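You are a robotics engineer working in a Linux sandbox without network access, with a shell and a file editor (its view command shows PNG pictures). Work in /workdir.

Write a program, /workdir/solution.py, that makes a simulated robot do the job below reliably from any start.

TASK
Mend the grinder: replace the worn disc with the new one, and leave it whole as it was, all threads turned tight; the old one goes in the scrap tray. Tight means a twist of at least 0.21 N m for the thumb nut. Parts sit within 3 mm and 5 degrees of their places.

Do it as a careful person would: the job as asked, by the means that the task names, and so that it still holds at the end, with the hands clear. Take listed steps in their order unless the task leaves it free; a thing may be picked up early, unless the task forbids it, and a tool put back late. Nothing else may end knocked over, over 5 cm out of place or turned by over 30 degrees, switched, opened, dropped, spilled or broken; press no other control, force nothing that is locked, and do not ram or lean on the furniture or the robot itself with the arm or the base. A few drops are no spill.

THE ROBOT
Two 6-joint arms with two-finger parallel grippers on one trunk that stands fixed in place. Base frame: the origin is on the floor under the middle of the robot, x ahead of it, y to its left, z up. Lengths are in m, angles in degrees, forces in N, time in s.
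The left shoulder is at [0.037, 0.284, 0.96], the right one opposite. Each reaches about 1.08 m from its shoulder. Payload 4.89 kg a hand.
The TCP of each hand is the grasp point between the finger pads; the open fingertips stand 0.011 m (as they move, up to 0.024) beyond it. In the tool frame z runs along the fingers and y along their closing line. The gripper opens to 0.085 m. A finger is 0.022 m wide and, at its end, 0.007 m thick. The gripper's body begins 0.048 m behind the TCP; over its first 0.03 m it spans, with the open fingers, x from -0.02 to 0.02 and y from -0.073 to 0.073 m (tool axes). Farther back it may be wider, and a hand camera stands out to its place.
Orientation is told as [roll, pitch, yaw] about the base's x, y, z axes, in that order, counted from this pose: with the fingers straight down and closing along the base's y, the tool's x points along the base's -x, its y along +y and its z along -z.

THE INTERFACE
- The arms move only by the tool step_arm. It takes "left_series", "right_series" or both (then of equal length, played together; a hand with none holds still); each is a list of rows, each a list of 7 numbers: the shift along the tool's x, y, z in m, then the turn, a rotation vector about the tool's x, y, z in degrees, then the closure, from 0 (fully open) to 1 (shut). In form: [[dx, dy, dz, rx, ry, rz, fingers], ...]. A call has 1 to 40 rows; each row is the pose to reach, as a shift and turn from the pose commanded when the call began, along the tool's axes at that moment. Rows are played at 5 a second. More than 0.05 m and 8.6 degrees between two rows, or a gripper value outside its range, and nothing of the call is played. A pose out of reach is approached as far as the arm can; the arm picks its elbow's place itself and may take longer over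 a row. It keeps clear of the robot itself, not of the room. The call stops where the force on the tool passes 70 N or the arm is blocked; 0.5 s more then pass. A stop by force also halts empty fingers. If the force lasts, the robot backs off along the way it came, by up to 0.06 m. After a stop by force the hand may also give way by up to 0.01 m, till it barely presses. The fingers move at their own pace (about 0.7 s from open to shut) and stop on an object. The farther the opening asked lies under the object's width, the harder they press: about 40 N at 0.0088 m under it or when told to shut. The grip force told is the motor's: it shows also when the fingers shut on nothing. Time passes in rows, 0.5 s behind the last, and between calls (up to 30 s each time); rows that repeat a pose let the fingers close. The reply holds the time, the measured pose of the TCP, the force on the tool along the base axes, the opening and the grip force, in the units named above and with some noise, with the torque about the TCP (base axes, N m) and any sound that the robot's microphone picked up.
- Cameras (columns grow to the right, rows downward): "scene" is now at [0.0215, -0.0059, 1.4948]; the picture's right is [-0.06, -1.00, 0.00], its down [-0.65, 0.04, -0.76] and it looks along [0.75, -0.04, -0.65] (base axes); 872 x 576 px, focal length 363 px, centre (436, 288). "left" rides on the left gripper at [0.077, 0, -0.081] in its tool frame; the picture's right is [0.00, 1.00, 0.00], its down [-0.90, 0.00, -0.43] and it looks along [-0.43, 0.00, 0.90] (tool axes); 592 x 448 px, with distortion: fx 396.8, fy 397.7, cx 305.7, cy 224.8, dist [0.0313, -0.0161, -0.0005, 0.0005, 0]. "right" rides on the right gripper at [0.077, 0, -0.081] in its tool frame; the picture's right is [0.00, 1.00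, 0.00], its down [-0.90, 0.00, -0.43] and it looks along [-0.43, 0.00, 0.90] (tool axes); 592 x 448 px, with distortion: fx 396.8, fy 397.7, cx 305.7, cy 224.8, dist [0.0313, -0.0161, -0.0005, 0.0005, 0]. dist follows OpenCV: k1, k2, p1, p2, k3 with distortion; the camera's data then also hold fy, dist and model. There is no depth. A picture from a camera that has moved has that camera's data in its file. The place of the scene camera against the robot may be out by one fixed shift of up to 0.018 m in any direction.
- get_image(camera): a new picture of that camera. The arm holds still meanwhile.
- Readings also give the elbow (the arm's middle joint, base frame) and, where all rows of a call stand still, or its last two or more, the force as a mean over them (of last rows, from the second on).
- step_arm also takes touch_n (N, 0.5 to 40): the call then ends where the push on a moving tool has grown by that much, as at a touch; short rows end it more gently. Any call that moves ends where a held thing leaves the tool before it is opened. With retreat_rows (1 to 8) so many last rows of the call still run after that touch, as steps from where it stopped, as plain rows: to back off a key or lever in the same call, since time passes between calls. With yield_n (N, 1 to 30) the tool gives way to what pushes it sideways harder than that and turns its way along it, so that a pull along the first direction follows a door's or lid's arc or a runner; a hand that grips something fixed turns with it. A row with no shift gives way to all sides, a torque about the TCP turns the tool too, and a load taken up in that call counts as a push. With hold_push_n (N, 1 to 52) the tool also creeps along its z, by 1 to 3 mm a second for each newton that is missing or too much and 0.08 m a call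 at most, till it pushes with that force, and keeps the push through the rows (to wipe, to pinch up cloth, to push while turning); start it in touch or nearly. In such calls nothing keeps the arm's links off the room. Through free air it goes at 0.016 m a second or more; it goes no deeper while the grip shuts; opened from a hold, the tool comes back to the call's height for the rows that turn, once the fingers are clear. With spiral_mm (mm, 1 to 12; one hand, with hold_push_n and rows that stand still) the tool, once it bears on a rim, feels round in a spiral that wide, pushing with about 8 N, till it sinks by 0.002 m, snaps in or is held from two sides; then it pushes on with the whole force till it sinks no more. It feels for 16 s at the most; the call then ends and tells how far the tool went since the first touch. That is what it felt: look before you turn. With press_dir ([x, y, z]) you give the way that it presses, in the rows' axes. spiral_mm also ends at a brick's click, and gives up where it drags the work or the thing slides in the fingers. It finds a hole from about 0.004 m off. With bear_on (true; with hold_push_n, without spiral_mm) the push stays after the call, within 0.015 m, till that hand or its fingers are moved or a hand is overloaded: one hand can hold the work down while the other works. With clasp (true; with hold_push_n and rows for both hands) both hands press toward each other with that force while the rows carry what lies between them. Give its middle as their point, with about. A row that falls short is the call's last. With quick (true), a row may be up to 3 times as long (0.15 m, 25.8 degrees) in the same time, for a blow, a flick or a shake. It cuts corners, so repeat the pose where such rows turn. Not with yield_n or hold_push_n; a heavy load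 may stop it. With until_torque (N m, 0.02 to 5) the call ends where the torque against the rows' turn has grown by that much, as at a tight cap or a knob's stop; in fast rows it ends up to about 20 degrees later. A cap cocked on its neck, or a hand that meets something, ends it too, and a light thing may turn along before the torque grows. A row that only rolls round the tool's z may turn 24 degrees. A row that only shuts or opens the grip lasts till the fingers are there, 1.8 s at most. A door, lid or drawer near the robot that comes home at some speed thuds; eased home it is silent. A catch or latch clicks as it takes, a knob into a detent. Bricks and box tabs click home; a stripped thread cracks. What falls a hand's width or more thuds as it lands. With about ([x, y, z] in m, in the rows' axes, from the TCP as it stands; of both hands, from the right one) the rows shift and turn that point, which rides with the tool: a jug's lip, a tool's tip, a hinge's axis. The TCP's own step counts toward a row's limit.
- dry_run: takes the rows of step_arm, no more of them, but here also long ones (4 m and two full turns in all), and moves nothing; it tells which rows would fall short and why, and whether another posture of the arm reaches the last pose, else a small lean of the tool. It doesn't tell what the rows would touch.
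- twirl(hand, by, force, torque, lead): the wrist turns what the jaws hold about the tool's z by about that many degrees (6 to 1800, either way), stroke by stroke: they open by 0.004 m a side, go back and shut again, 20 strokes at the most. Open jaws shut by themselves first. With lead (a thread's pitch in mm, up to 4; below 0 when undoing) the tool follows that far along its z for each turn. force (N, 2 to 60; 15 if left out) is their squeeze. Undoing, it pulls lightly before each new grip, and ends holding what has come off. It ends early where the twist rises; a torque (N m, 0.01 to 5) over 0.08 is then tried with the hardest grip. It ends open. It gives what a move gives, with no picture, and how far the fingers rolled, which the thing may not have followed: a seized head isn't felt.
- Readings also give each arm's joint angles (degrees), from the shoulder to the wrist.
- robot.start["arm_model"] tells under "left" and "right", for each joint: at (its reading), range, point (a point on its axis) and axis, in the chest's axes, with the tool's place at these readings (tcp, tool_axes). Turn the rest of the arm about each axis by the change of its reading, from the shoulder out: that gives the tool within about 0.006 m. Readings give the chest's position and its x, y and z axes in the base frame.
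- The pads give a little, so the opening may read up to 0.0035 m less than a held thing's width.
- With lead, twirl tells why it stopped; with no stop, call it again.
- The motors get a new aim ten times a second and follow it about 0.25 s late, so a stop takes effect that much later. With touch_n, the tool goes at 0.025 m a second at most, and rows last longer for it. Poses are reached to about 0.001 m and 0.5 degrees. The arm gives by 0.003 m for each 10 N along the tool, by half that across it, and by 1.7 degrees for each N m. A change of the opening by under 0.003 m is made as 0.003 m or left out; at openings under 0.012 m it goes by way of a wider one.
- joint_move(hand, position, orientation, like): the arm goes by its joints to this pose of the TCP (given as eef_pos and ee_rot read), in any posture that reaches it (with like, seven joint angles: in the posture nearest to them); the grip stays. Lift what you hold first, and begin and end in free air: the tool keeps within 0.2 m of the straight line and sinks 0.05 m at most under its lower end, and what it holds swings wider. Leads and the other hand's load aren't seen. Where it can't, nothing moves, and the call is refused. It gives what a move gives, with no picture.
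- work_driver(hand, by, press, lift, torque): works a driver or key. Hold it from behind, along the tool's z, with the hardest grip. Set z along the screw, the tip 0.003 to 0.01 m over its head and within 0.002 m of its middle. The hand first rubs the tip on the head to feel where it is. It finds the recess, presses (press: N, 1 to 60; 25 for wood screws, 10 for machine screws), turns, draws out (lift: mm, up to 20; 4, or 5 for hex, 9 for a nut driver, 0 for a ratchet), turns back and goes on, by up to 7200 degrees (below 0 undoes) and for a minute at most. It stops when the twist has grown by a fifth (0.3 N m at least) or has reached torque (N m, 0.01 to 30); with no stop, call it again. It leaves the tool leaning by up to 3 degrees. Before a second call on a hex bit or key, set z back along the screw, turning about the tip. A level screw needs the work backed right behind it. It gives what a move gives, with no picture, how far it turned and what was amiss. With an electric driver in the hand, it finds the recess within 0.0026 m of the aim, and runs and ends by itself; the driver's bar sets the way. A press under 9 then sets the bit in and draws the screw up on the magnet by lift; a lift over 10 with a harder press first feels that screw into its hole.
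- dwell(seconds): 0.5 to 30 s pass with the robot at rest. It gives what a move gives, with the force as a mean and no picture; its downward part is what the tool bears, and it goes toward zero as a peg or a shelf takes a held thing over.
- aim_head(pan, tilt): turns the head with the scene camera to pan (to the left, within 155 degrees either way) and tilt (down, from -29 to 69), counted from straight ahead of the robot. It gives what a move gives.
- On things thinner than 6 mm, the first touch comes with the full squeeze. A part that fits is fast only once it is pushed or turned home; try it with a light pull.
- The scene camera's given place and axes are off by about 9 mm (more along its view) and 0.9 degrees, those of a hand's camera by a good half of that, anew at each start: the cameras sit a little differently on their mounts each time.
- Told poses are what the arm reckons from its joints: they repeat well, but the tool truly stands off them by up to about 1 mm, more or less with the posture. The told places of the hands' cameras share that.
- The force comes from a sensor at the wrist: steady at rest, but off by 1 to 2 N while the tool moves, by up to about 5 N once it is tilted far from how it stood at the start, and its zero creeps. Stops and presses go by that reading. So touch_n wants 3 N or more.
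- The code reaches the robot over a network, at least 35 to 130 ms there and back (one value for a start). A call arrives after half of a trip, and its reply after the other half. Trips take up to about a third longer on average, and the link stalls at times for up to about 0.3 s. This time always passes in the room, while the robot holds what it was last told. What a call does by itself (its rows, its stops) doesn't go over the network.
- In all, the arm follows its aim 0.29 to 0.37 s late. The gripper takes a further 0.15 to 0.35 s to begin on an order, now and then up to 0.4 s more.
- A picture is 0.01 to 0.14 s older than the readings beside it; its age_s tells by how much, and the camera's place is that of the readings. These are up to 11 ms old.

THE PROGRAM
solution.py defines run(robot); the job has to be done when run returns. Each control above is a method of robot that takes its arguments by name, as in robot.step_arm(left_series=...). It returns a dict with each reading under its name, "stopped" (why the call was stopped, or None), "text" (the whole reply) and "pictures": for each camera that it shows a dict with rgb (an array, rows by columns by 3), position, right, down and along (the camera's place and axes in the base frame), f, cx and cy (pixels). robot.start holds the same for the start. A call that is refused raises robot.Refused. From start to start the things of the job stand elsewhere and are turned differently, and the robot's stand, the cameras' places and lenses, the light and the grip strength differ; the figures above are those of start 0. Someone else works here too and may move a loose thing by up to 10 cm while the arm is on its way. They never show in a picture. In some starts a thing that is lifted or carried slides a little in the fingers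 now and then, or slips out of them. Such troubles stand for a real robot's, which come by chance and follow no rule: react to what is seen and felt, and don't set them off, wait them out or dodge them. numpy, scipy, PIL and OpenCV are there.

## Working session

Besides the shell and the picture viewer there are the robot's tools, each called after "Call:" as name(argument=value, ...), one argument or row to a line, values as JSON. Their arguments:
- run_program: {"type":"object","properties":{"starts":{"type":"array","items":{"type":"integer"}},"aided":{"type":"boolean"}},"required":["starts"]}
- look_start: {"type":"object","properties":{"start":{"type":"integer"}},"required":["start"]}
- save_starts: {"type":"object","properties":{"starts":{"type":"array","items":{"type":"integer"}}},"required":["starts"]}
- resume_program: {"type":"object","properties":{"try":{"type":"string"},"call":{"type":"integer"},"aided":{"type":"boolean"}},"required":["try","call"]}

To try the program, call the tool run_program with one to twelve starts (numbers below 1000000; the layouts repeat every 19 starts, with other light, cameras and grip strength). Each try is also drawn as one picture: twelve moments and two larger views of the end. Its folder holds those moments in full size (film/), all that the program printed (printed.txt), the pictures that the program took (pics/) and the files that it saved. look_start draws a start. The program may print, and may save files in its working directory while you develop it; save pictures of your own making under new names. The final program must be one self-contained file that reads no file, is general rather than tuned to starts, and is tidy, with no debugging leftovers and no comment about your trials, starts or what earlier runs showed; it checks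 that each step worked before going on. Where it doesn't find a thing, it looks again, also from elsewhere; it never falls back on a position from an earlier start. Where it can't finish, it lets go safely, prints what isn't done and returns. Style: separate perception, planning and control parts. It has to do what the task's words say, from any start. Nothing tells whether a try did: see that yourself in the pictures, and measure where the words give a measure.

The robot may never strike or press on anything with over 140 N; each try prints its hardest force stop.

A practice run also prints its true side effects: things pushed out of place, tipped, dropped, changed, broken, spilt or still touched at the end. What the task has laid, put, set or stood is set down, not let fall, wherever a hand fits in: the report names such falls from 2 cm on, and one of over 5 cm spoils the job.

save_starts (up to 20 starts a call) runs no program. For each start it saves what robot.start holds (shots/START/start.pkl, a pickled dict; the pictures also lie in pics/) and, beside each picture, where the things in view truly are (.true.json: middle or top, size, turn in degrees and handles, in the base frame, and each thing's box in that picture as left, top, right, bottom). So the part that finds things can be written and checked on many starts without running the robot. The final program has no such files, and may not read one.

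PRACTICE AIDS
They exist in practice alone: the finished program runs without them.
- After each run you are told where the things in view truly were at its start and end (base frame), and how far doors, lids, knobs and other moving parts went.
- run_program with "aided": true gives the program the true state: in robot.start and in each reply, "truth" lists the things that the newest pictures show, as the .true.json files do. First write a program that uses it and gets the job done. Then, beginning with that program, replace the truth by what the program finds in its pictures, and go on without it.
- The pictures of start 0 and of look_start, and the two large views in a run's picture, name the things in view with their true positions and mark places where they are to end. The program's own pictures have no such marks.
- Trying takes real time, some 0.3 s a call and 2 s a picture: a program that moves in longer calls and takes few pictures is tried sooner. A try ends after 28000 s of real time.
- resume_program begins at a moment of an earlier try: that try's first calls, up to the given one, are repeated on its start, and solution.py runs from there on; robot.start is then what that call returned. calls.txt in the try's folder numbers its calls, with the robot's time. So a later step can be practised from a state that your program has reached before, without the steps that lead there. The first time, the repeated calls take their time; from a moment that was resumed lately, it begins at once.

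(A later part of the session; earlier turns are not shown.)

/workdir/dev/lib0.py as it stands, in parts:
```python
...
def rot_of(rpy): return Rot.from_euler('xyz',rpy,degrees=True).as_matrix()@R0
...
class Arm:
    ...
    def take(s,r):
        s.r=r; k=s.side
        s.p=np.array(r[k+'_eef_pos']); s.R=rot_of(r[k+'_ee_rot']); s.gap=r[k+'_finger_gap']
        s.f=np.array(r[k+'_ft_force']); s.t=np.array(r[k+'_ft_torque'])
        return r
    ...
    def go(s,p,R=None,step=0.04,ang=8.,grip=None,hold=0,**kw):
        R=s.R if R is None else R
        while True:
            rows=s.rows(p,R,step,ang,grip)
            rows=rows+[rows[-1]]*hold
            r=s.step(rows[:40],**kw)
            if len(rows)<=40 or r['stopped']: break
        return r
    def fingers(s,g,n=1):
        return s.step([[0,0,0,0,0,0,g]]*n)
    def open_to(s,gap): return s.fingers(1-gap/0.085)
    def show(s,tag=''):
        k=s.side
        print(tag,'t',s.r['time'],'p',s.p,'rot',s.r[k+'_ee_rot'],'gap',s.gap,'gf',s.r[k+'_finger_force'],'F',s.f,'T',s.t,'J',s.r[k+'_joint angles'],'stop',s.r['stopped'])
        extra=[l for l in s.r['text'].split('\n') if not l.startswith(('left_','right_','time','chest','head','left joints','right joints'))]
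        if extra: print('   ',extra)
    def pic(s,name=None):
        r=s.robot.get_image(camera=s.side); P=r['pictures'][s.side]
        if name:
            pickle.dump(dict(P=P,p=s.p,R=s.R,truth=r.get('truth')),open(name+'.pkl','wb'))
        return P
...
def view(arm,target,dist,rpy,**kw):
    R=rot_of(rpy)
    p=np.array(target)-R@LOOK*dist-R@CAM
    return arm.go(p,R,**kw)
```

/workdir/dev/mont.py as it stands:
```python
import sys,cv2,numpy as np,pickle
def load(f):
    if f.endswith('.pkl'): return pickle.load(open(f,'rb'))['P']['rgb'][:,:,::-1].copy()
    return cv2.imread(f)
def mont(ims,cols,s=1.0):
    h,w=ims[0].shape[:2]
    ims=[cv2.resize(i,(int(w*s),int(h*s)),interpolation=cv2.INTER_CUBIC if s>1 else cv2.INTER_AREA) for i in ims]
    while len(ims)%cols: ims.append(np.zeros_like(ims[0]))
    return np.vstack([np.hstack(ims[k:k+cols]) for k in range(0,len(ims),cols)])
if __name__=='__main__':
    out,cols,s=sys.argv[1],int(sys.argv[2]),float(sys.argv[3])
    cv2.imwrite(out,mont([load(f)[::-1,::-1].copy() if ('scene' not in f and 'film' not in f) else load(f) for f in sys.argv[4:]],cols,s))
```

```bash
cd /workdir; sed -e 's/ J \[[^]]*\]//' runs/003_start0/printed.txt | cut -c1-230; R=runs/003_start0; python3 dev/mont.py /tmp/b.png 3 1.1 $R/a[0-5].pkl $R/f0.pkl $R/f6.pkl $R/f10.pkl
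```

```text
go t 1.7 p [0.6003 0.2503 0.9997] rot [-0.1, 0.1, 0.0] gap 0.0851 gf 0.1 F [0.3 0.2 0.7] T [-0.03  0.03 -0.02] stop None
dwell t 2.8 p [0.6001 0.2502 1.    ] rot [0.0, 0.0, 0.0] gap 0.0851 gf 0.1 F [0.1 0.1 0.6] T [0. 0. 0.] stop None
dwell t 3.9 p [0.6001 0.2502 1.    ] rot [0.0, 0.0, 0.0] gap 0.0851 gf 0.0 F [0.2 0.3 0.4] T [-0.04  0.02 -0.01] stop None
dwell t 5.0 p [0.6001 0.2502 1.    ] rot [0.0, 0.0, 0.0] gap 0.0851 gf 0.1 F [0.3 0.4 0.6] T [-0.06  0.03 -0.02] stop None
nudge 0.0003 t 5.9 p [0.6001 0.2502 1.    ] rot [0.0, 0.0, 0.0] gap 0.0851 gf 0.1 F [0.2 0.1 0.3] T [-0.01  0.02 -0.01] stop None
nudge 0.0003 t 6.8 p [0.6003 0.251  0.9989] rot [0.0, 0.0, 0.0] gap 0.0851 gf 0.0 F [0.1 0.1 0.5] T [-0.01 -0.01 -0.01] stop None
nudge 0.0003 t 7.7 p [0.599  0.2513 0.9989] rot [0.0, 0.0, 0.0] gap 0.0851 gf 0.0 F [ 0.  -0.1  0.3] T [ 0.01 -0.03 -0.02] stop None
nudge -0.0003 t 8.6 p [0.599  0.2513 0.9989] rot [0.0, 0.0, 0.0] gap 0.0851 gf 0.0 F [0.3 0.  0.3] T [ 0.01  0.02 -0.02] stop None
nudge -0.0003 t 9.5 p [0.5998 0.2499 1.    ] rot [0.0, 0.0, 0.0] gap 0.0851 gf 0.2 F [0.1 0.2 0.4] T [-0.03  0.01 -0.03] stop None
nudge -0.0003 t 10.4 p [0.5999 0.25   1.0001] rot [0.0, 0.0, 0.0] gap 0.0851 gf 0.0 F [0.  0.4 0.3] T [-0.05  0.   -0.01] stop None
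nudge 0.001 t 11.3 p [0.5991 0.251  0.9991] rot [0.0, 0.0, 0.0] gap 0.0851 gf 0.1 F [0.4 0.3 0.3] T [-0.05  0.05 -0.01] stop None
nudge -0.001 t 12.2 p [0.6    0.2499 0.9999] rot [0.0, 0.0, 0.0] gap 0.0851 gf 0.0 F [0.1 0.1 0.2] T [-0.02  0.01 -0.03] stop None
x t 13.1 p [0.5903 0.2506 0.9999] rot [0.0, -0.1, 0.0] gap 0.0851 gf 0.0 F [0.6 0.3 0.3] T [-0.03  0.08 -0.01] stop None
still t 14.4 p [0.5904 0.2506 0.9998] rot [0.0, 0.0, 0.0] gap 0.0851 gf 0.1 F [0.5 0.2 0.4] T [-0.01  0.08  0.  ] stop None
roll t 15.2 p [0.5904 0.2506 0.9998] rot [0.0, 0.0, -24.3] gap 0.0851 gf 0.1 F [0.2 0.2 0.5] T [-0.02  0.02 -0.02] stop None
still t 16.6 p [0.5904 0.2506 0.9999] rot [0.0, 0.0, -24.0] gap 0.0851 gf 0.1 F [-0.1  0.4  0.4] T [-0.05 -0.03 -0.01] stop None
roll t 17.6 p [0.5903 0.2506 0.9999] rot [0.0, 0.0, 0.2] gap 0.0851 gf 0.1 F [0.1 0.5 0.1] T [-0.07  0.   -0.01] stop None
g0 t 18.4 p [0.5903 0.2506 0.9999] rot [0.0, 0.0, 0.1] gap 0.0851 gf 0.0 F [0.1 0.6 0.3] T [-0.07  0.02 -0.02] stop None
g0.2 t 19.9 p [0.5904 0.2506 0.9999] rot [0.0, 0.0, 0.1] gap 0.0684 gf 0.1 F [0.1 0.4 0.1] T [-0.06  0.   -0.01] stop None
g0.4 t 21.3 p [0.5903 0.2506 0.9998] rot [0.0, 0.0, 0.1] gap 0.0511 gf 0.2 F [0.3 0.4 0.1] T [-0.06  0.03 -0.01] stop None
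g0.6 t 22.7 p [0.5903 0.2506 0.9998] rot [0.0, 0.0, 0.1] gap 0.0344 gf 0.0 F [0.2 0.1 0.2] T [-0.01  0.02  0.  ] stop None
g0.8 t 24.1 p [0.5903 0.2506 0.9999] rot [0.0, 0.0, 0.1] gap 0.0173 gf 0.0 F [0.1 0.3 0.1] T [-0.04  0.   -0.01] stop None
g1 t 25.7 p [0.5904 0.2506 0.9998] rot [0.0, 0.0, 0.1] gap 0.0 gf 29.4 F [0.  0.4 0. ] T [-0.05  0.   -0.01] stop None
above t 27.8 p [0.6497 0.2991 0.7906] rot [0.0, 0.0, 0.1] gap 0.0 gf 29.7 F [-0.2  0.1  0.6] T [-0.02 -0.04 -0.02] stop None
touch t 31.5 p [0.65   0.2998 0.7643] rot [0.0, 0.0, 0.1] gap 0.0 gf 29.6 F [-0.2  0.2  0.7] T [-0.04 -0.04 -0.02] stop stopped in row 16 (left hand): the force on the tool changed by as much as was asked; the commanded pose now l
    ["stopped in row 16 (left hand): the force on the tool changed by as much as was asked; the commanded pose now lies on the row's line, as far along as the tool got"]
still t 32.8 p [0.65   0.2998 0.7643] rot [0.0, 0.0, 0.1] gap 0.0 gf 29.6 F [-0.5  0.2  0.4] T [-0.03 -0.08 -0.01] stop None
up t 33.7 p [0.65   0.2999 0.7743] rot [0.0, -0.1, 0.1] gap 0.0 gf 29.4 F [0.4 0.4 0. ] T [-0.05  0.06 -0.04] stop None
above t 35.4 p [0.6499 0.2999 0.7745] rot [0.0, -0.1, 0.1] gap 0.034 gf 0.1 F [ 0.5  0.1 -0.2] T [-0.02  0.07 -0.03] stop None
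touch t 38.8 p [0.6501 0.2997 0.7635] rot [0.0, 0.0, 0.1] gap 0.034 gf 0.1 F [0.2 0.  0.7] T [ 0.    0.02 -0.02] stop stopped in row 14 (left hand): the force on the tool changed by as much as was asked; the commanded pose now lie
    ["stopped in row 14 (left hand): the force on the tool changed by as much as was asked; the commanded pose now lies on the row's line, as far along as the tool got"]
still t 40.1 p [0.6501 0.2997 0.7635] rot [0.0, -0.1, 0.1] gap 0.034 gf 0.1 F [0.  0.1 0.7] T [-0.01  0.   -0.02] stop None
up t 41.0 p [0.6499 0.2998 0.783 ] rot [0.0, -0.1, 0.1] gap 0.034 gf 0.0 F [ 0.   0.1 -0.1] T [-0.01  0.   -0.02] stop None
above t 42.7 p [0.6502 0.2998 0.7757] rot [0.0, -0.1, -0.4] gap 0.0467 gf 0.1 F [0.1 0.  0.4] T [ 0.    0.01 -0.01] stop None
touch t 46.5 p [0.6501 0.3006 0.7618] rot [0.0, 0.0, -0.4] gap 0.0467 gf 0.1 F [0.1 0.  0.2] T [-0.01  0.01 -0.01] stop stopped in row 16 (left hand): the force on the tool changed by as much as was asked; the commanded pose now l
    ["stopped in row 16 (left hand): the force on the tool changed by as much as was asked; the commanded pose now lies on the row's line, as far along as the tool got"]
still t 47.8 p [0.6501 0.3007 0.7618] rot [0.0, -0.1, -0.4] gap 0.0467 gf 0.1 F [0.2 0.1 0.3] T [-0.02  0.   -0.01] stop None
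up t 48.6 p [0.6498 0.3007 0.7812] rot [0.0, 0.0, -0.4] gap 0.0467 gf 0.1 F [-0.3  0.3 -0.1] T [-0.05 -0.05 -0.02] stop None
above t 50.4 p [0.6505 0.2993 0.7754] rot [0.0, 0.0, 0.1] gap 0.0847 gf 0.1 F [0.1 0.4 0.1] T [-0.05  0.02 -0.02] stop None
touch t 56.4 p [0.6496 0.3001 0.7514] rot [0.0, 0.0, 0.1] gap 0.0847 gf 0.1 F [0.1 0.4 0.9] T [-0.06  0.01 -0.01] stop stopped in row 27 (left hand): the force on the tool changed by as much as was asked; the commanded pose now li
    ["stopped in row 27 (left hand): the force on the tool changed by as much as was asked; the commanded pose now lies on the row's line, as far along as the tool got"]
still t 57.6 p [0.6496 0.3002 0.7514] rot [0.0, 0.0, 0.1] gap 0.0847 gf 0.0 F [0.1 0.3 0.5] T [-0.05  0.01  0.  ] stop None
up t 58.5 p [0.6498 0.3001 0.771 ] rot [0.0, -0.1, 0.1] gap 0.0847 gf 0.2 F [0.  0.  0.1] T [-0.01  0.   -0.03] stop None
 t 63.0 p [0.8985 0.0011 0.9507] rot [-0.2, -20.2, 0.4] gap 0.0507 gf 0.1 F [-1.5 -1.2  0. ] T [ 0.19 -0.28  0.03] stop None
 t 66.6 p [8.976e-01 2.000e-04 8.824e-01] rot [0.3, -19.8, -0.2] gap 0.0507 gf 0.0 F [-1.  -0.7  0. ] T [ 0.11 -0.24  0.01] stop None
grip t 68.2 p [ 8.977e-01 -2.000e-04  8.818e-01] rot [0.2, -19.8, -0.2] gap 0.0199 gf 39.4 F [-0.5 -1.9 -0.5] T [ 0.15 -0.25  0.03] stop None
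      T drip feeder [0.865, -0.005, 0.89] -90.0 2 [0.858, 0.922]
lift t 70.0 p [ 0.8977 -0.      0.8914] rot [-0.3, -19.9, -0.1] gap 0.0199 gf 39.9 F [-5.3 -1.3 -1.9] T [ 0.14 -0.22 -0.01] stop None
      T drip feeder [0.865, -0.005, 0.899] -90.0 2 [0.867, 0.931]
lift t 71.5 p [ 0.8976 -0.      0.902 ] rot [0.2, -20.0, 0.0] gap 0.0199 gf 39.7 F [-4.5 -1.2 -1.5] T [ 0.09 -0.21 -0.05] stop None
      T drip feeder [0.865, -0.005, 0.91] -90.0 2 [0.878, 0.942]
lift t 73.0 p [8.989e-01 3.000e-04 9.128e-01] rot [0.3, -20.2, 0.1] gap 0.0199 gf 40.3 F [-1.  -0.8 -0.9] T [ 0.16 -0.25  0.  ] stop None
      T drip feeder [0.866, -0.005, 0.921] -90.0 2 [0.888, 0.953]
lift t 74.7 p [ 8.981e-01 -6.000e-04  9.254e-01] rot [-0.3, -20.3, 0.2] gap 0.0199 gf 40.0 F [-1.1 -1.  -1. ] T [ 0.16 -0.27  0.03] stop None
      T drip feeder [0.865, -0.006, 0.933] -90.0 2 [0.901, 0.965]
lift t 76.3 p [8.987e-01 6.000e-04 9.397e-01] rot [-0.2, -19.8, 0.2] gap 0.0199 gf 39.8 F [-0.8 -1.  -1.2] T [ 0.17 -0.24  0.03] stop None
      T drip feeder [0.866, -0.005, 0.948] -90.0 2 [0.916, 0.98]
 t 79.5 p [ 0.8534 -0.1002  0.9428] rot [0.4, -55.0, 69.8] gap 0.0851 gf 0.1 F [-0.4 -0.7 -0.1] T [0.02 0.02 0.04] stop None
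 t 87.7 p [0.7209 0.3398 0.7897] rot [0.0, -20.1, 0.0] gap 0.0199 gf 40.2 F [-1.3 -1.1 -0.4] T [ 0.18 -0.28  0.03] stop None
down t 91.1 p [0.7205 0.3399 0.7667] rot [0.0, -20.0, 0.0] gap 0.0199 gf 39.9 F [-1.  -0.8 -0.2] T [ 0.14 -0.26  0.02] stop stopped in row 14 (left hand): the force on the tool changed by as much as was asked; the commanded pose n
    ["stopped in row 14 (left hand): the force on the tool changed by as much as was asked; the commanded pose now lies on the row's line, as far along as the tool got"]
      T drip feeder [0.687, 0.335, 0.775] -90.0 2 [0.743, 0.807]
 t 93.1 p [0.7205 0.3399 0.7667] rot [0.0, -20.0, 0.0] gap 0.0496 gf 0.0 F [-1.2 -0.8  0.4] T [ 0.15 -0.22  0.01] stop None
      T new disc [0.762, 0.191, 0.752] 129.0 0 [0.74, 0.764]
      T clamp washer [0.8, 0.0, 0.831] -90.0 0 [0.826, 0.835]
      T splash guard [0.8, 0.0, 0.822] -90.0 0 [0.802, 0.842]
      T drip feeder [0.688, 0.335, 0.771] -90.0 0 [0.74, 0.801]
      T thumb nut [0.8, 0.0, 0.844] -90.0 0 [0.835, 0.853]
      T worn disc [0.8, 0.0, 0.814] -90.0 0 [0.802, 0.826]
      T lap scrap None -105.0 None None
      T scrap tray [0.774, -0.21, 0.754] -105.0 0 [0.74, 0.768]
```

View /tmp/b.png

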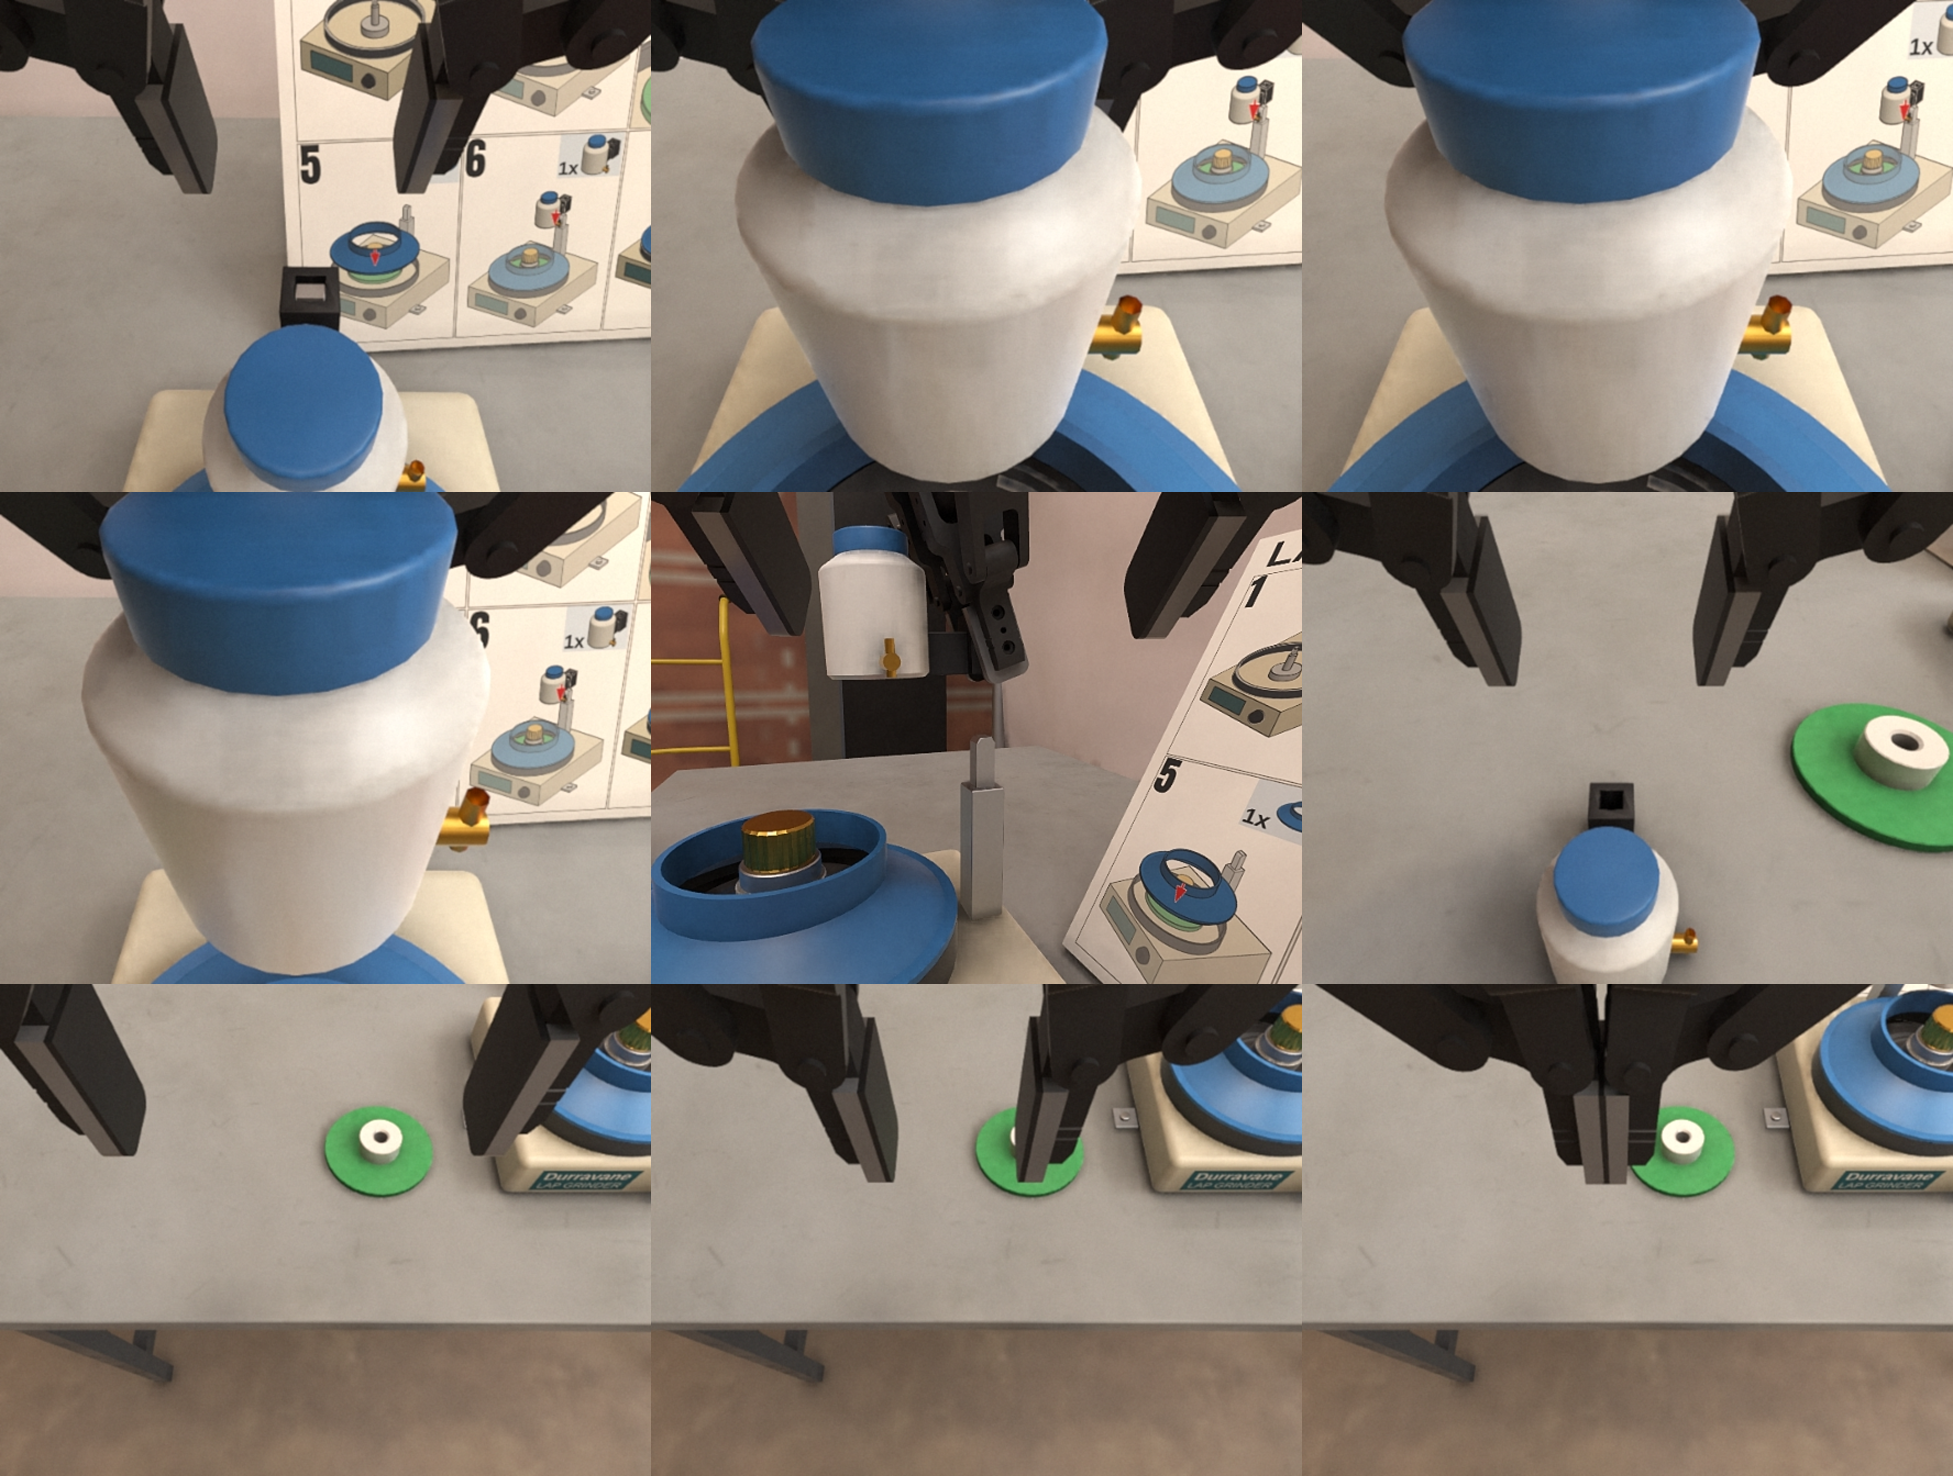

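```bash
cd /workdir; cat > dev/e3.py <<'EOF'
def tr(r,*names):
    for t in r.get('truth',[]):
        if not names or t['name'] in names: print('      T',t['name'],t.get('centre'),t['yaw'],t.get('tilt'),t.get('foot_top_z'))
def run(robot):
    L=Arm(robot,'left'); R=Arm(robot,'right')
    V=rot_of([0,0,0])
    L.go([0.6,0.35,1.0],V)
    view(R,[0.8,0,0.82],0.22,[0,0,0]); R.pic('b0')
    R.open_to(0.018)
    R.go([0.8,-0.044,0.9],V); R.go([0.8,-0.044,0.854],V,step=0.005,touch_n=4); R.show(); R.pic('b1')
    R.fingers(1); R.show('grip'); tr(R.r,'splash guard')
    for z in [0.858,0.865,0.88,0.92]:
        R.go([0.8,-0.044,z],V,step=0.004,touch_n=15); R.show('lift'); tr(R.r,'splash guard')
    R.pic('b2')
    view(L,[0.8,0,0.85],0.25,[0,-58,-70]); L.show(); L.pic('b3')
    L.go([0.6,0.35,1.05],V)
    R.go([0.72,-0.2,0.92],V); R.go([0.72,-0.46,0.92],V); R.go([0.72,-0.46,0.81],V)
    R.go([0.72,-0.46,0.76],V,step=0.002,touch_n=3); R.show('down'); tr(robot.get_image(camera='scene'),'splash guard')
    R.open_to(0.018); R.go([0.70,-0.42,0.92],V,step=0.02) if False else R.go(R.p+[0,0,0.08],V)
    R.go([0.66,-0.42,0.95],V,grip=0); R.pic('b4')
    view(R,[0.82,0,0.82],0.22,[0,0,0]); R.pic('b5')
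    R.go([0.8,0,0.9],V,grip=0.5); R.pic('b6'); R.go([0.8,0,0.862],V,step=0.005,touch_n=4); R.show(); R.pic('b7')
    for k in range(4):
        R.take(robot.twirl(hand='right',by=-360,force=30,lead=-1.25)); R.show('twirl'); tr(R.r,'thumb nut','clamp washer','worn disc')
        if R.r['right_finger_force']>3: break
    R.pic('b8')
EOF
cat dev/lib0.py dev/e3.py > solution.py
```

```text
(no output)
```

Call:
resume_program(
  try="003_start0",
  call=71,
  aided=true,
)

```text
start 0: the program ran to its end; ended at 305 s after 36 calls; force stops 0; side effects: none; picture: runs/004_start0/film.png
truly, at the start (base frame, m): new disc middle [0.762, 0.191, 0.752], turned 129.0 degrees; clamp washer middle [0.8, 0.0, 0.831], turned -90.0 degrees; splash guard middle [0.8, 0.0, 0.822], turned -90.0 degrees; drip feeder middle [0.865, -0.005, 0.89], turned -90.0 degrees; thumb nut middle [0.8, 0.0, 0.844], turned -90.0 degrees; worn disc middle [0.8, 0.0, 0.814], turned -90.0 degrees; lap scrap top [0.774, -0.21, 0.744], turned -105.0 degrees; scrap tray middle [0.774, -0.21, 0.754], turned -105.0 degrees
truly, at the end (base frame, m): new disc middle [0.762, 0.191, 0.752], turned 129.0 degrees; clamp washer middle [0.8, 0.0, 0.831], turned -90.0 degrees; splash guard middle [0.72, -0.415, 0.76], turned -90.0 degrees; drip feeder middle [0.688, 0.335, 0.771], turned -90.0 degrees; thumb nut middle [0.8, 0.0, 0.849], turned -109.0 degrees; worn disc middle [0.8, 0.0, 0.814], turned -90.0 degrees; scrap tray middle [0.774, -0.21, 0.754], turned -105.0 degrees; leaflet middle [1.072, -0.188, 0.873], turned -86.0 degrees
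1] gap 0.0496 gf 0.2 F [-2.5 -0.7  1.9] T [ 0.34 -0.38  0.32] J [-3.4, 39.6, 0.0, 100.2, 163.9, 35.5, -61.0] stop None
down t 129.3 p [ 0.72   -0.4609  0.7913] rot [0.3, 0.0, 0.0] gap 0.0047 gf 37.0 F [0.2 0.6 0.6] T [-0.1  -0.01  0.  ] J [-15.3, 37.4, 0.0, 95.0, 132.4, 89.7, -15.3] stop stopped in row 12 (right hand): the force on the tool changed by as much as was asked; the commanded pose now lies on the row's line, as far along as the tool got
    ["stopped in row 12 (right hand): the force on the tool changed by as much as was asked; the commanded pose now lies on the row's line, as far along as the tool got"]
      T splash guard [0.72, -0.415, 0.76] -90.0 0 [0.74, 0.78]
 t 140.9 p [8.000e-01 3.000e-04 8.621e-01] rot [0.3, 0.1, 0.0] gap 0.0424 gf 0.1 F [0.1 0.3 0.1] T [-0.06  0.02 -0.01] J [20.4, 57.3, 0.0, 45.3, 102.6, 89.7, 20.5] stop None
twirl t 188.8 p [ 8.003e-01 -6.000e-04  8.638e-01] rot [0.0, -0.3, -0.4] gap 0.0456 gf 0.0 F [-0.4  0.1 -0.3] T [-0.04 -0.07 -0.01] J [20.5, 57.1, 0.0, 45.5, 102.9, 90.2, 20.9] stop None
    ['fingers rolled: -360.0', 'strokes: 5']
      T clamp washer [0.8, 0.0, 0.831] -90.0 0 [0.826, 0.835]
      T thumb nut [0.8, 0.0, 0.845] -110.0 0 [0.836, 0.854]
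      T worn disc [0.8, 0.0, 0.814] -90.0 0 [0.802, 0.826]
twirl t 228.0 p [ 7.997e-01 -7.000e-04  8.651e-01] rot [0.5, -0.5, -0.6] gap 0.0445 gf 0.1 F [-0.2  0.5 -0.2] T [-0.08 -0.03  0.01] J [20.4, 56.6, 0.0, 46.3, 103.5, 89.7, 21.0] stop None
    ['fingers rolled: -360.0', 'strokes: 4']
      T clamp washer [0.8, 0.0, 0.831] -90.0 0 [0.826, 0.835]
      T thumb nut [0.8, 0.0, 0.846] -110.0 0 [0.837, 0.855]
      T worn disc [0.8, 0.0, 0.814] -90.0 0 [0.802, 0.826]
twirl t 266.1 p [ 8.003e-01 -7.000e-04  8.671e-01] rot [0.9, -0.4, 0.0] gap 0.0445 gf 0.1 F [-0.2  0.7  0.1] T [-0.11 -0.04  0.  ] J [20.2, 56.5, 0.0, 46.2, 103.4, 89.2, 20.3] stop None
    ['fingers rolled: -360.0', 'strokes: 4']
      T clamp washer [0.8, 0.0, 0.831] -90.0 0 [0.826, 0.835]
      T thumb nut [0.8, 0.0, 0.848] -109.0 0 [0.839, 0.857]
      T worn disc [0.8, 0.0, 0.814] -90.0 0 [0.802, 0.826]
twirl t 304.9 p [ 0.7999 -0.0011  0.8681] rot [1.6, -0.5, 0.3] gap 0.0445 gf 0.1 F [-0.5  0.4 -0.1] T [-0.05 -0.08  0.  ] J [20.1, 56.1, 0.0, 46.9, 104.0, 88.7, 19.8] stop None
    ['fingers rolled: -360.0', 'strokes: 4']
      T clamp washer [0.8, 0.0, 0.831] -90.0 0 [0.826, 0.835]
      T thumb nut [0.8, 0.0, 0.849] -109.0 0 [0.84, 0.858]
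      T worn disc [0.8, 0.0, 0.814] -90.0 0 [0.802, 0.826]
```

```bash
cd /workdir; sed -e 's/ J \[[^]]*\]//' runs/004_start0/printed.txt | cut -c1-200 | head -20; cat runs/004_start0/calls.txt | tail -8; R=runs/004_start0; python3 dev/mont.py /tmp/b.png 3 1.1 $R/b[0-8].pkl
```

```text
 t 104.6 p [ 0.8005 -0.0447  0.8532] rot [-0.3, -0.1, 0.0] gap 0.0181 gf 0.0 F [-0.1  0.3  0. ] T [-0.05 -0.02  0.  ] stop None
grip t 106.7 p [ 0.8005 -0.0446  0.853 ] rot [-0.3, -0.1, 0.0] gap 0.0047 gf 37.3 F [-0.1  0.3  0.3] T [-0.05 -0.04  0.  ] stop None
      T splash guard [0.8, 0.001, 0.822] -90.0 0 [0.802, 0.842]
lift t 107.8 p [ 0.8003 -0.0448  0.8581] rot [0.2, -0.1, 0.0] gap 0.0047 gf 37.1 F [ 0.1  0.6 -1.2] T [-0.12  0.01 -0.01] stop None
      T splash guard [0.8, 0.001, 0.827] -90.0 0 [0.807, 0.848]
lift t 108.8 p [ 0.7997 -0.0432  0.8649] rot [0.2, -0.1, 0.0] gap 0.0047 gf 37.3 F [ 0.3  0.  -1.2] T [-0.05  0.02 -0.01] stop None
      T splash guard [0.799, 0.002, 0.834] -90.0 0 [0.814, 0.855]
lift t 110.3 p [ 0.8002 -0.0446  0.8805] rot [-0.4, -0.1, 0.0] gap 0.0047 gf 37.7 F [-0.1  0.4 -1.5] T [-0.1  -0.02  0.  ] stop None
      T splash guard [0.8, 0.001, 0.849] -90.0 0 [0.829, 0.87]
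lift t 113.0 p [ 0.8001 -0.0439  0.9197] rot [0.1, -0.1, 0.0] gap 0.0047 gf 37.0 F [-0.1  0.5 -1.6] T [-0.11 -0.01 -0.01] stop None
      T splash guard [0.8, 0.002, 0.888] -90.0 0 [0.868, 0.908]
 t 116.2 p [0.7516 0.1301 0.901 ] rot [-0.2, -58.0, -70.1] gap 0.0496 gf 0.2 F [-2.5 -0.7  1.9] T [ 0.34 -0.38  0.32] stop None
down t 129.3 p [ 0.72   -0.4609  0.7913] rot [0.3, 0.0, 0.0] gap 0.0047 gf 37.0 F [0.2 0.6 0.6] T [-0.1  -0.01  0.  ] stop stopped in row 12 (right hand): the force on the tool changed by as much as w
    ["stopped in row 12 (right hand): the force on the tool changed by as much as was asked; the commanded pose now lies on the row's line, as far along as the tool got"]
      T splash guard [0.72, -0.415, 0.76] -90.0 0 [0.74, 0.78]
 t 140.9 p [8.000e-01 3.000e-04 8.621e-01] rot [0.3, 0.1, 0.0] gap 0.0424 gf 0.1 F [0.1 0.3 0.1] T [-0.06  0.02 -0.01] stop None
twirl t 188.8 p [ 8.003e-01 -6.000e-04  8.638e-01] rot [0.0, -0.3, -0.4] gap 0.0456 gf 0.0 F [-0.4  0.1 -0.3] T [-0.04 -0.07 -0.01] stop None
    ['fingers rolled: -360.0', 'strokes: 5']
      T clamp washer [0.8, 0.0, 0.831] -90.0 0 [0.826, 0.835]
      T thumb nut [0.8, 0.0, 0.845] -110.0 0 [0.836, 0.854]
100 138.6 s get_image
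101 140.9 s step_arm
102 141.0 s get_image
103 188.8 s twirl
104 228.0 s twirl
105 266.1 s twirl
106 304.9 s twirl
107 305.0 s get_image
```

View /tmp/b.png

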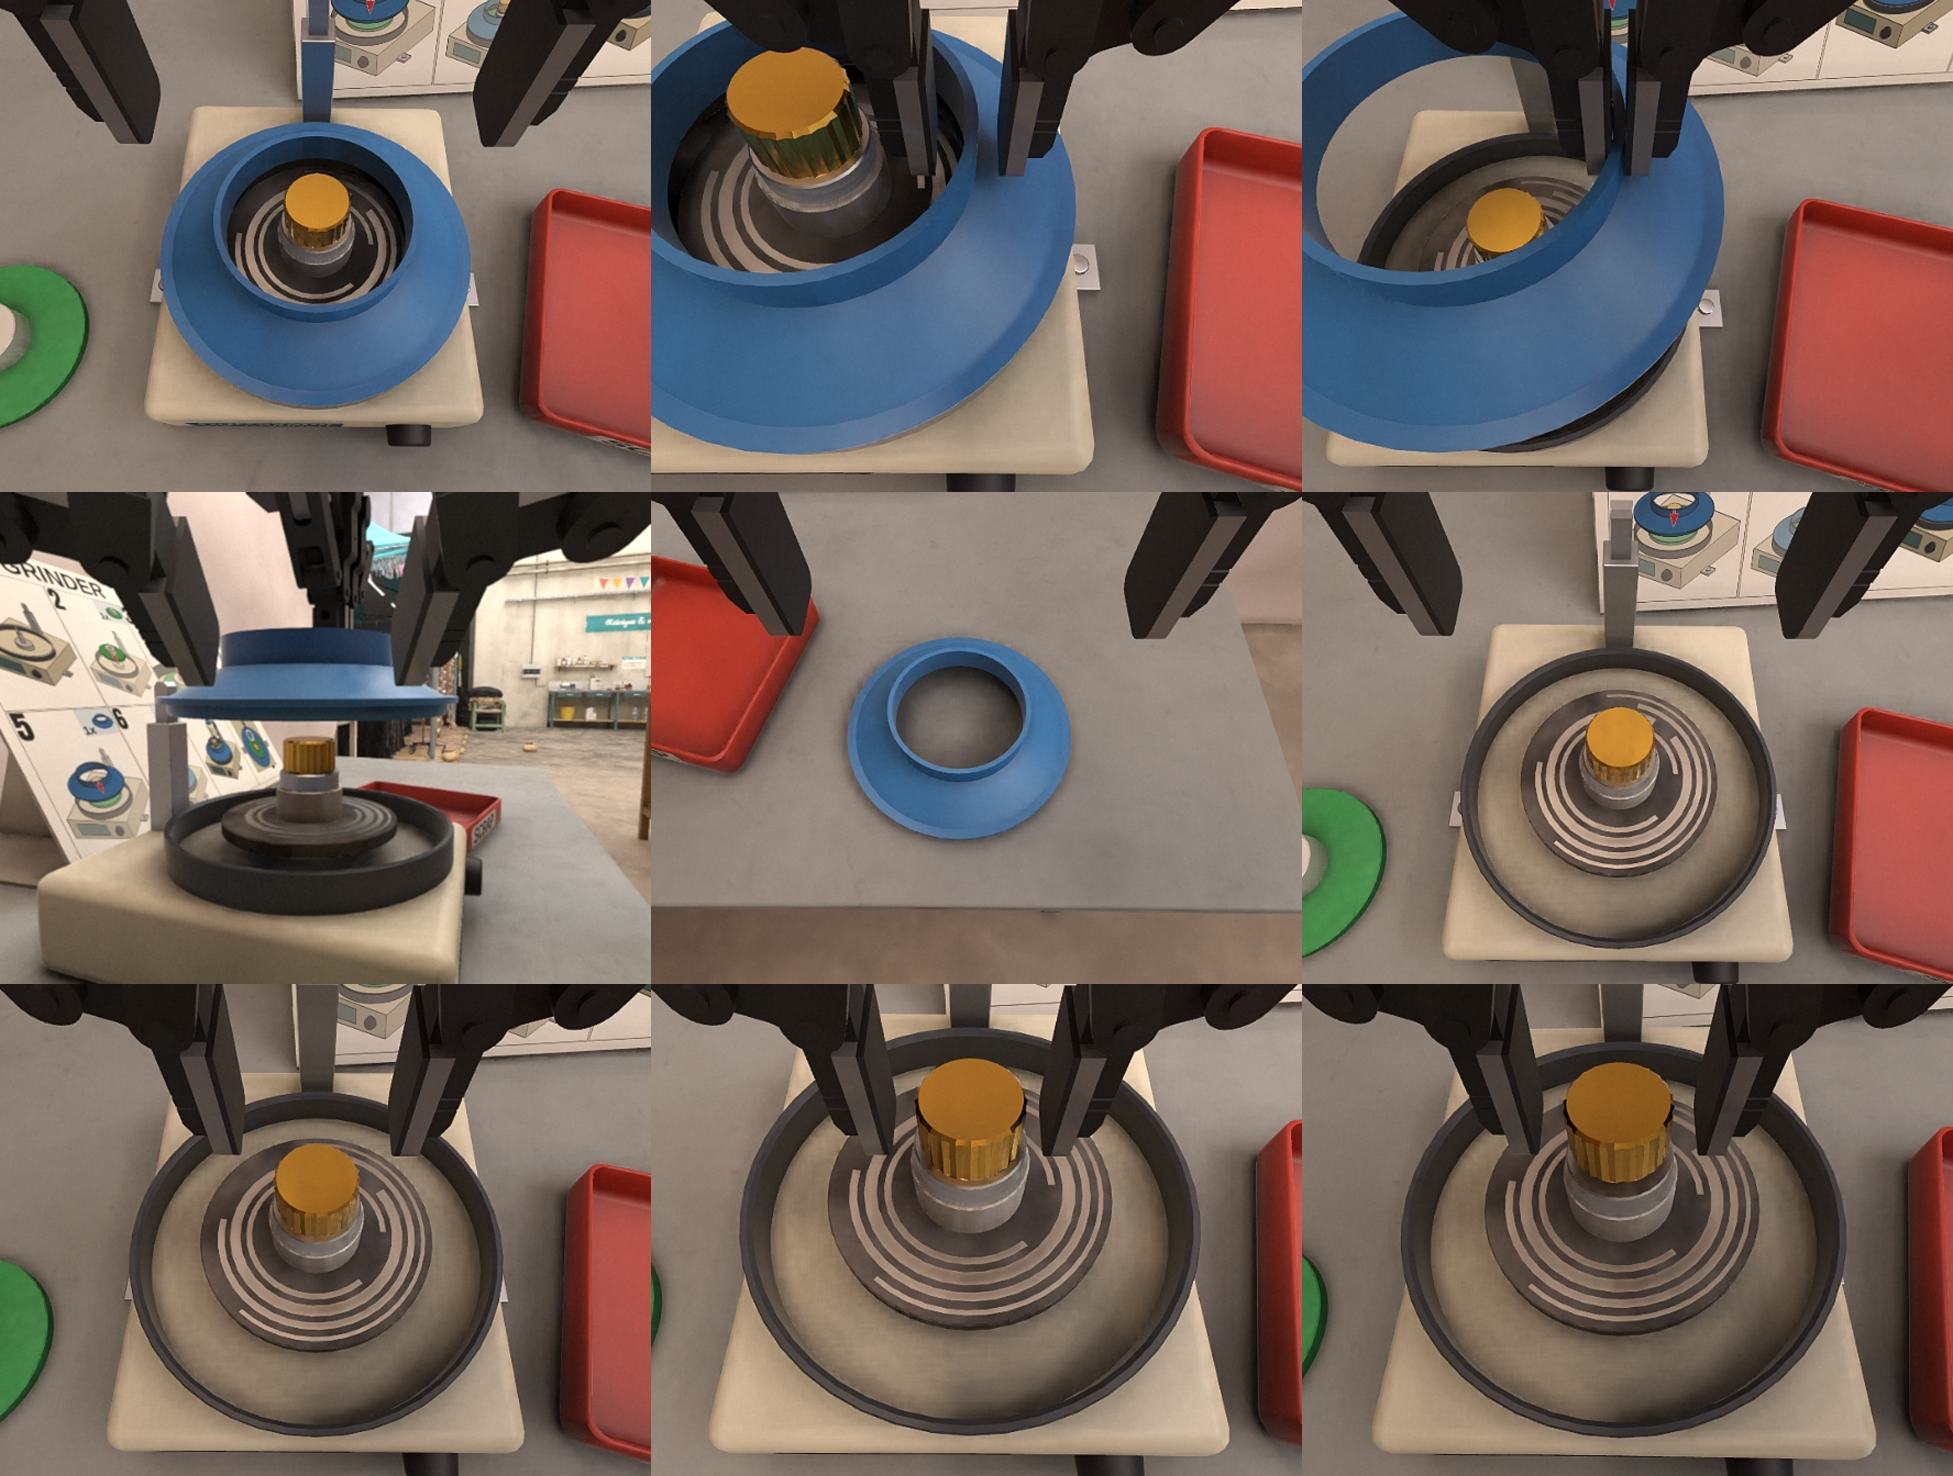

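```bash
cd /workdir; cat > dev/e4.py <<'EOF'
def tr(r,*names):
    for t in r.get('truth',[]):
        if not names or t['name'] in names: print('      T',t['name'],t.get('centre'),t['yaw'],t.get('tilt'),t.get('foot_top_z'))
def run(robot):
    L=Arm(robot,'left'); R=Arm(robot,'right')
    V=rot_of([0,0,0])
    R.go([0.8,0,0.867],V,hold=2); R.show()
    for k in range(8):
        R.take(robot.twirl(hand='right',by=-360,force=30,lead=-1.25)); R.show('twirl'); tr(R.r,'thumb nut','clamp washer','worn disc')
        if R.r['right_finger_force']>3: break
        R.grip=1-R.gap/0.085
        R.go([0.8,0,R.p[2]],V)
    R.grip=1
    R.pic('c0')
    R.go(R.p+[0,0,0.03],step=0.005,touch_n=10); R.show(); tr(R.r,'thumb nut')
    R.go([0.8,0,0.92],V); R.pic('c1')
    view(L,[0.8,0,0.86],0.2,[0,-62,-70]); L.show(); L.pic('c2')
    L.go([0.6,0.35,1.05],V)
    R.go([0.62,-0.08,0.92],V); R.go([0.62,-0.08,0.79],V)
    R.go([0.62,-0.08,0.75],V,step=0.002,touch_n=3); R.show('down'); tr(robot.get_image(camera='scene'),'thumb nut')
    R.open_to(0.05); R.go([0.62,-0.08,0.81],V); R.pic('c3'); R.go([0.62,-0.08,0.92],V)
    R.go([0.8,0,0.90],V); R.pic('c4')
    R.go([0.8,0,0.8515],V,step=0.005,touch_n=4); R.show(); R.fingers(1); R.show('grip')
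    R.go([0.8,0,0.9],V,step=0.005,touch_n=15); R.show(); tr(R.r,'clamp washer','worn disc'); R.pic('c5')
    R.go([0.8,0,0.92],V); R.go([0.62,0.0,0.92],V); R.go([0.62,0.0,0.79],V)
    R.go([0.62,0.0,0.75],V,step=0.002,touch_n=3); R.show('down'); tr(robot.get_image(camera='scene'),'clamp washer')
    R.open_to(0.05); R.go([0.62,0,0.81],V); R.pic('c6'); R.go([0.62,0,0.92],V)
    R.go([0.8,0,0.90],V); R.pic('c7')
    R.go([0.8,0,0.835],V,step=0.005,touch_n=4); R.show(); R.fingers(1); R.show('grip')
    R.go([0.8,0,0.9],V,step=0.005,touch_n=15); R.show(); tr(R.r,'clamp washer','worn disc'); R.pic('c8')
    R.go([0.8,0,0.92],V)
    view(L,[0.8,0,0.84],0.18,[0,-62,-70]); L.show(); L.pic('c9')
    L.go([0.6,0.35,1.05],V)
    R.go([0.774,-0.21,0.92],V); R.go([0.774,-0.21,0.80],V)
    R.go([0.774,-0.21,0.76],V,step=0.002,touch_n=3); R.show('down'); tr(robot.get_image(camera='scene'),'worn disc')
    R.open_to(0.05); R.go([0.774,-0.21,0.92],V); R.pic('c10')
    R.go([0.8,0,0.90],V); R.pic('c11')
    R.go([0.6,-0.3,1.0],V)
EOF
cat dev/lib0.py dev/e4.py > solution.py
```

```text
(no output)
```

Call:
resume_program(
  try="004_start0",
  call=107,
  aided=true,
)

```text
start 0: the program ran to its end; ended at 837 s after 67 calls; force stops 0; side effects: none; picture: runs/005_start0/film.png
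truly, at the start (base frame, m): new disc middle [0.762, 0.191, 0.752], turned 129.0 degrees; clamp washer middle [0.8, 0.0, 0.831], turned -90.0 degrees; splash guard middle [0.8, 0.0, 0.822], turned -90.0 degrees; drip feeder middle [0.865, -0.005, 0.89], turned -90.0 degrees; thumb nut middle [0.8, 0.0, 0.844], turned -90.0 degrees; worn disc middle [0.8, 0.0, 0.814], turned -90.0 degrees; lap scrap top [0.774, -0.21, 0.744], turned -105.0 degrees; scrap tray middle [0.774, -0.21, 0.754], turned -105.0 degrees
truly, at the end (base frame, m): new disc middle [0.762, 0.191, 0.752], turned 129.0 degrees; clamp washer middle [0.619, 0.0, 0.744], turned -90.0 degrees; splash guard middle [0.72, -0.415, 0.76], turned -90.0 degrees; drip feeder middle [0.688, 0.335, 0.771], turned -90.0 degrees; thumb nut middle [0.62, -0.001, 0.758], turned -146.0 degrees; worn disc middle [0.773, -0.21, 0.756], turned -90.0 degrees; lap scrap top [0.774, -0.21, 0.744], turned -105.0 degrees; scrap tray middle [0.774, -0.21, 0.754], turned -105.0 degrees
 [20.6, 57.9, 0.0, 45.6, 103.4, 90.1, 20.3] stop None
grip t 789.7 p [ 0.8005 -0.      0.8526] rot [-0.1, 0.0, 0.3] gap 0.0352 gf 39.9 F [-0.8  0.3  0.4] T [-0.12 -0.07 -0.02] J [20.5, 57.9, 0.0, 45.6, 103.4, 90.1, 20.3] stop None
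 t 792.4 p [8.002e-01 1.000e-04 8.987e-01] rot [-0.1, 0.0, 0.3] gap 0.0352 gf 39.8 F [-0.7  0.1 -2.4] T [ 0.   -0.09 -0.05] J [20.5, 56.1, 0.0, 42.1, 98.1, 90.1, 20.3] stop None
      T clamp washer [0.8, 0.0, 0.877] -90.0 0 [0.873, 0.882]
      T worn disc [0.8, 0.0, 0.814] -90.0 0 [0.802, 0.826]
down t 800.3 p [0.6198 0.     0.7663] rot [-0.2, 0.0, 0.1] gap 0.0352 gf 40.2 F [-0.7  0.4  0.8] T [-0.05 -0.08 -0.03] J [25.9, 43.6, 0.0, 87.7, 131.3, 90.2, 25.8] stop stopped in row 15 (right hand): the force on the tool changed by as much as was asked; the commanded pose now lies on the row's line, as far along as the tool got
    ["stopped in row 15 (right hand): the force on the tool changed by as much as was asked; the commanded pose now lies on the row's line, as far along as the tool got"]
      T clamp washer [0.619, 0.0, 0.745] -90.0 0 [0.74, 0.749]
 t 809.6 p [8.005e-01 3.000e-04 8.353e-01] rot [-0.1, -0.2, 0.2] gap 0.05 gf 0.0 F [-0.2  0.4  0.3] T [-0.06 -0.03 -0.02] J [20.6, 58.6, 0.0, 46.8, 105.6, 90.2, 20.4] stop None
grip t 811.6 p [8.006e-01 1.000e-04 8.355e-01] rot [-0.2, -0.2, 0.1] gap 0.0395 gf 39.2 F [-0.7 -2.4  0.7] T [-0.16 -0.02 -0.02] J [20.6, 58.6, 0.0, 46.8, 105.5, 90.2, 20.4] stop None
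 t 814.9 p [8.000e-01 7.000e-04 8.996e-01] rot [0.1, 0.2, 0.2] gap 0.0395 gf 38.9 F [-0.3  0.1 -1.6] T [-0.02 -0.06 -0.05] J [20.5, 56.2, 0.0, 41.9, 97.9, 89.8, 20.4] stop None
      T clamp washer [0.619, 0.0, 0.744] -90.0 0 [0.74, 0.749]
      T worn disc [0.799, 0.001, 0.878] -90.0 1 [0.865, 0.891]
 t 819.0 p [0.7742 0.0692 0.8765] rot [-0.4, -61.6, -69.8] gap 0.0496 gf 0.1 F [-2.2 -0.2  2.2] T [ 0.34 -0.34  0.27] J [1.5, 48.4, 0.0, 93.0, 175.2, 34.9, -50.5] stop None
down t 828.9 p [ 0.7739 -0.2105  0.7775] rot [0.2, -0.1, 0.2] gap 0.0395 gf 39.7 F [-0.6  1.   0.2] T [-0.18 -0.13 -0.03] J [5.9, 47.3, 0.0, 78.3, 125.8, 89.9, 5.7] stop stopped in row 13 (right hand): the force on the tool changed by as much as was asked; the commanded pose now lies on the row's line, as far along as the tool got
    ["stopped in row 13 (right hand): the force on the tool changed by as much as was asked; the commanded pose now lies on the row's line, as far along as the tool got"]
      T worn disc [0.773, -0.21, 0.756] -90.0 0 [0.744, 0.769]
```

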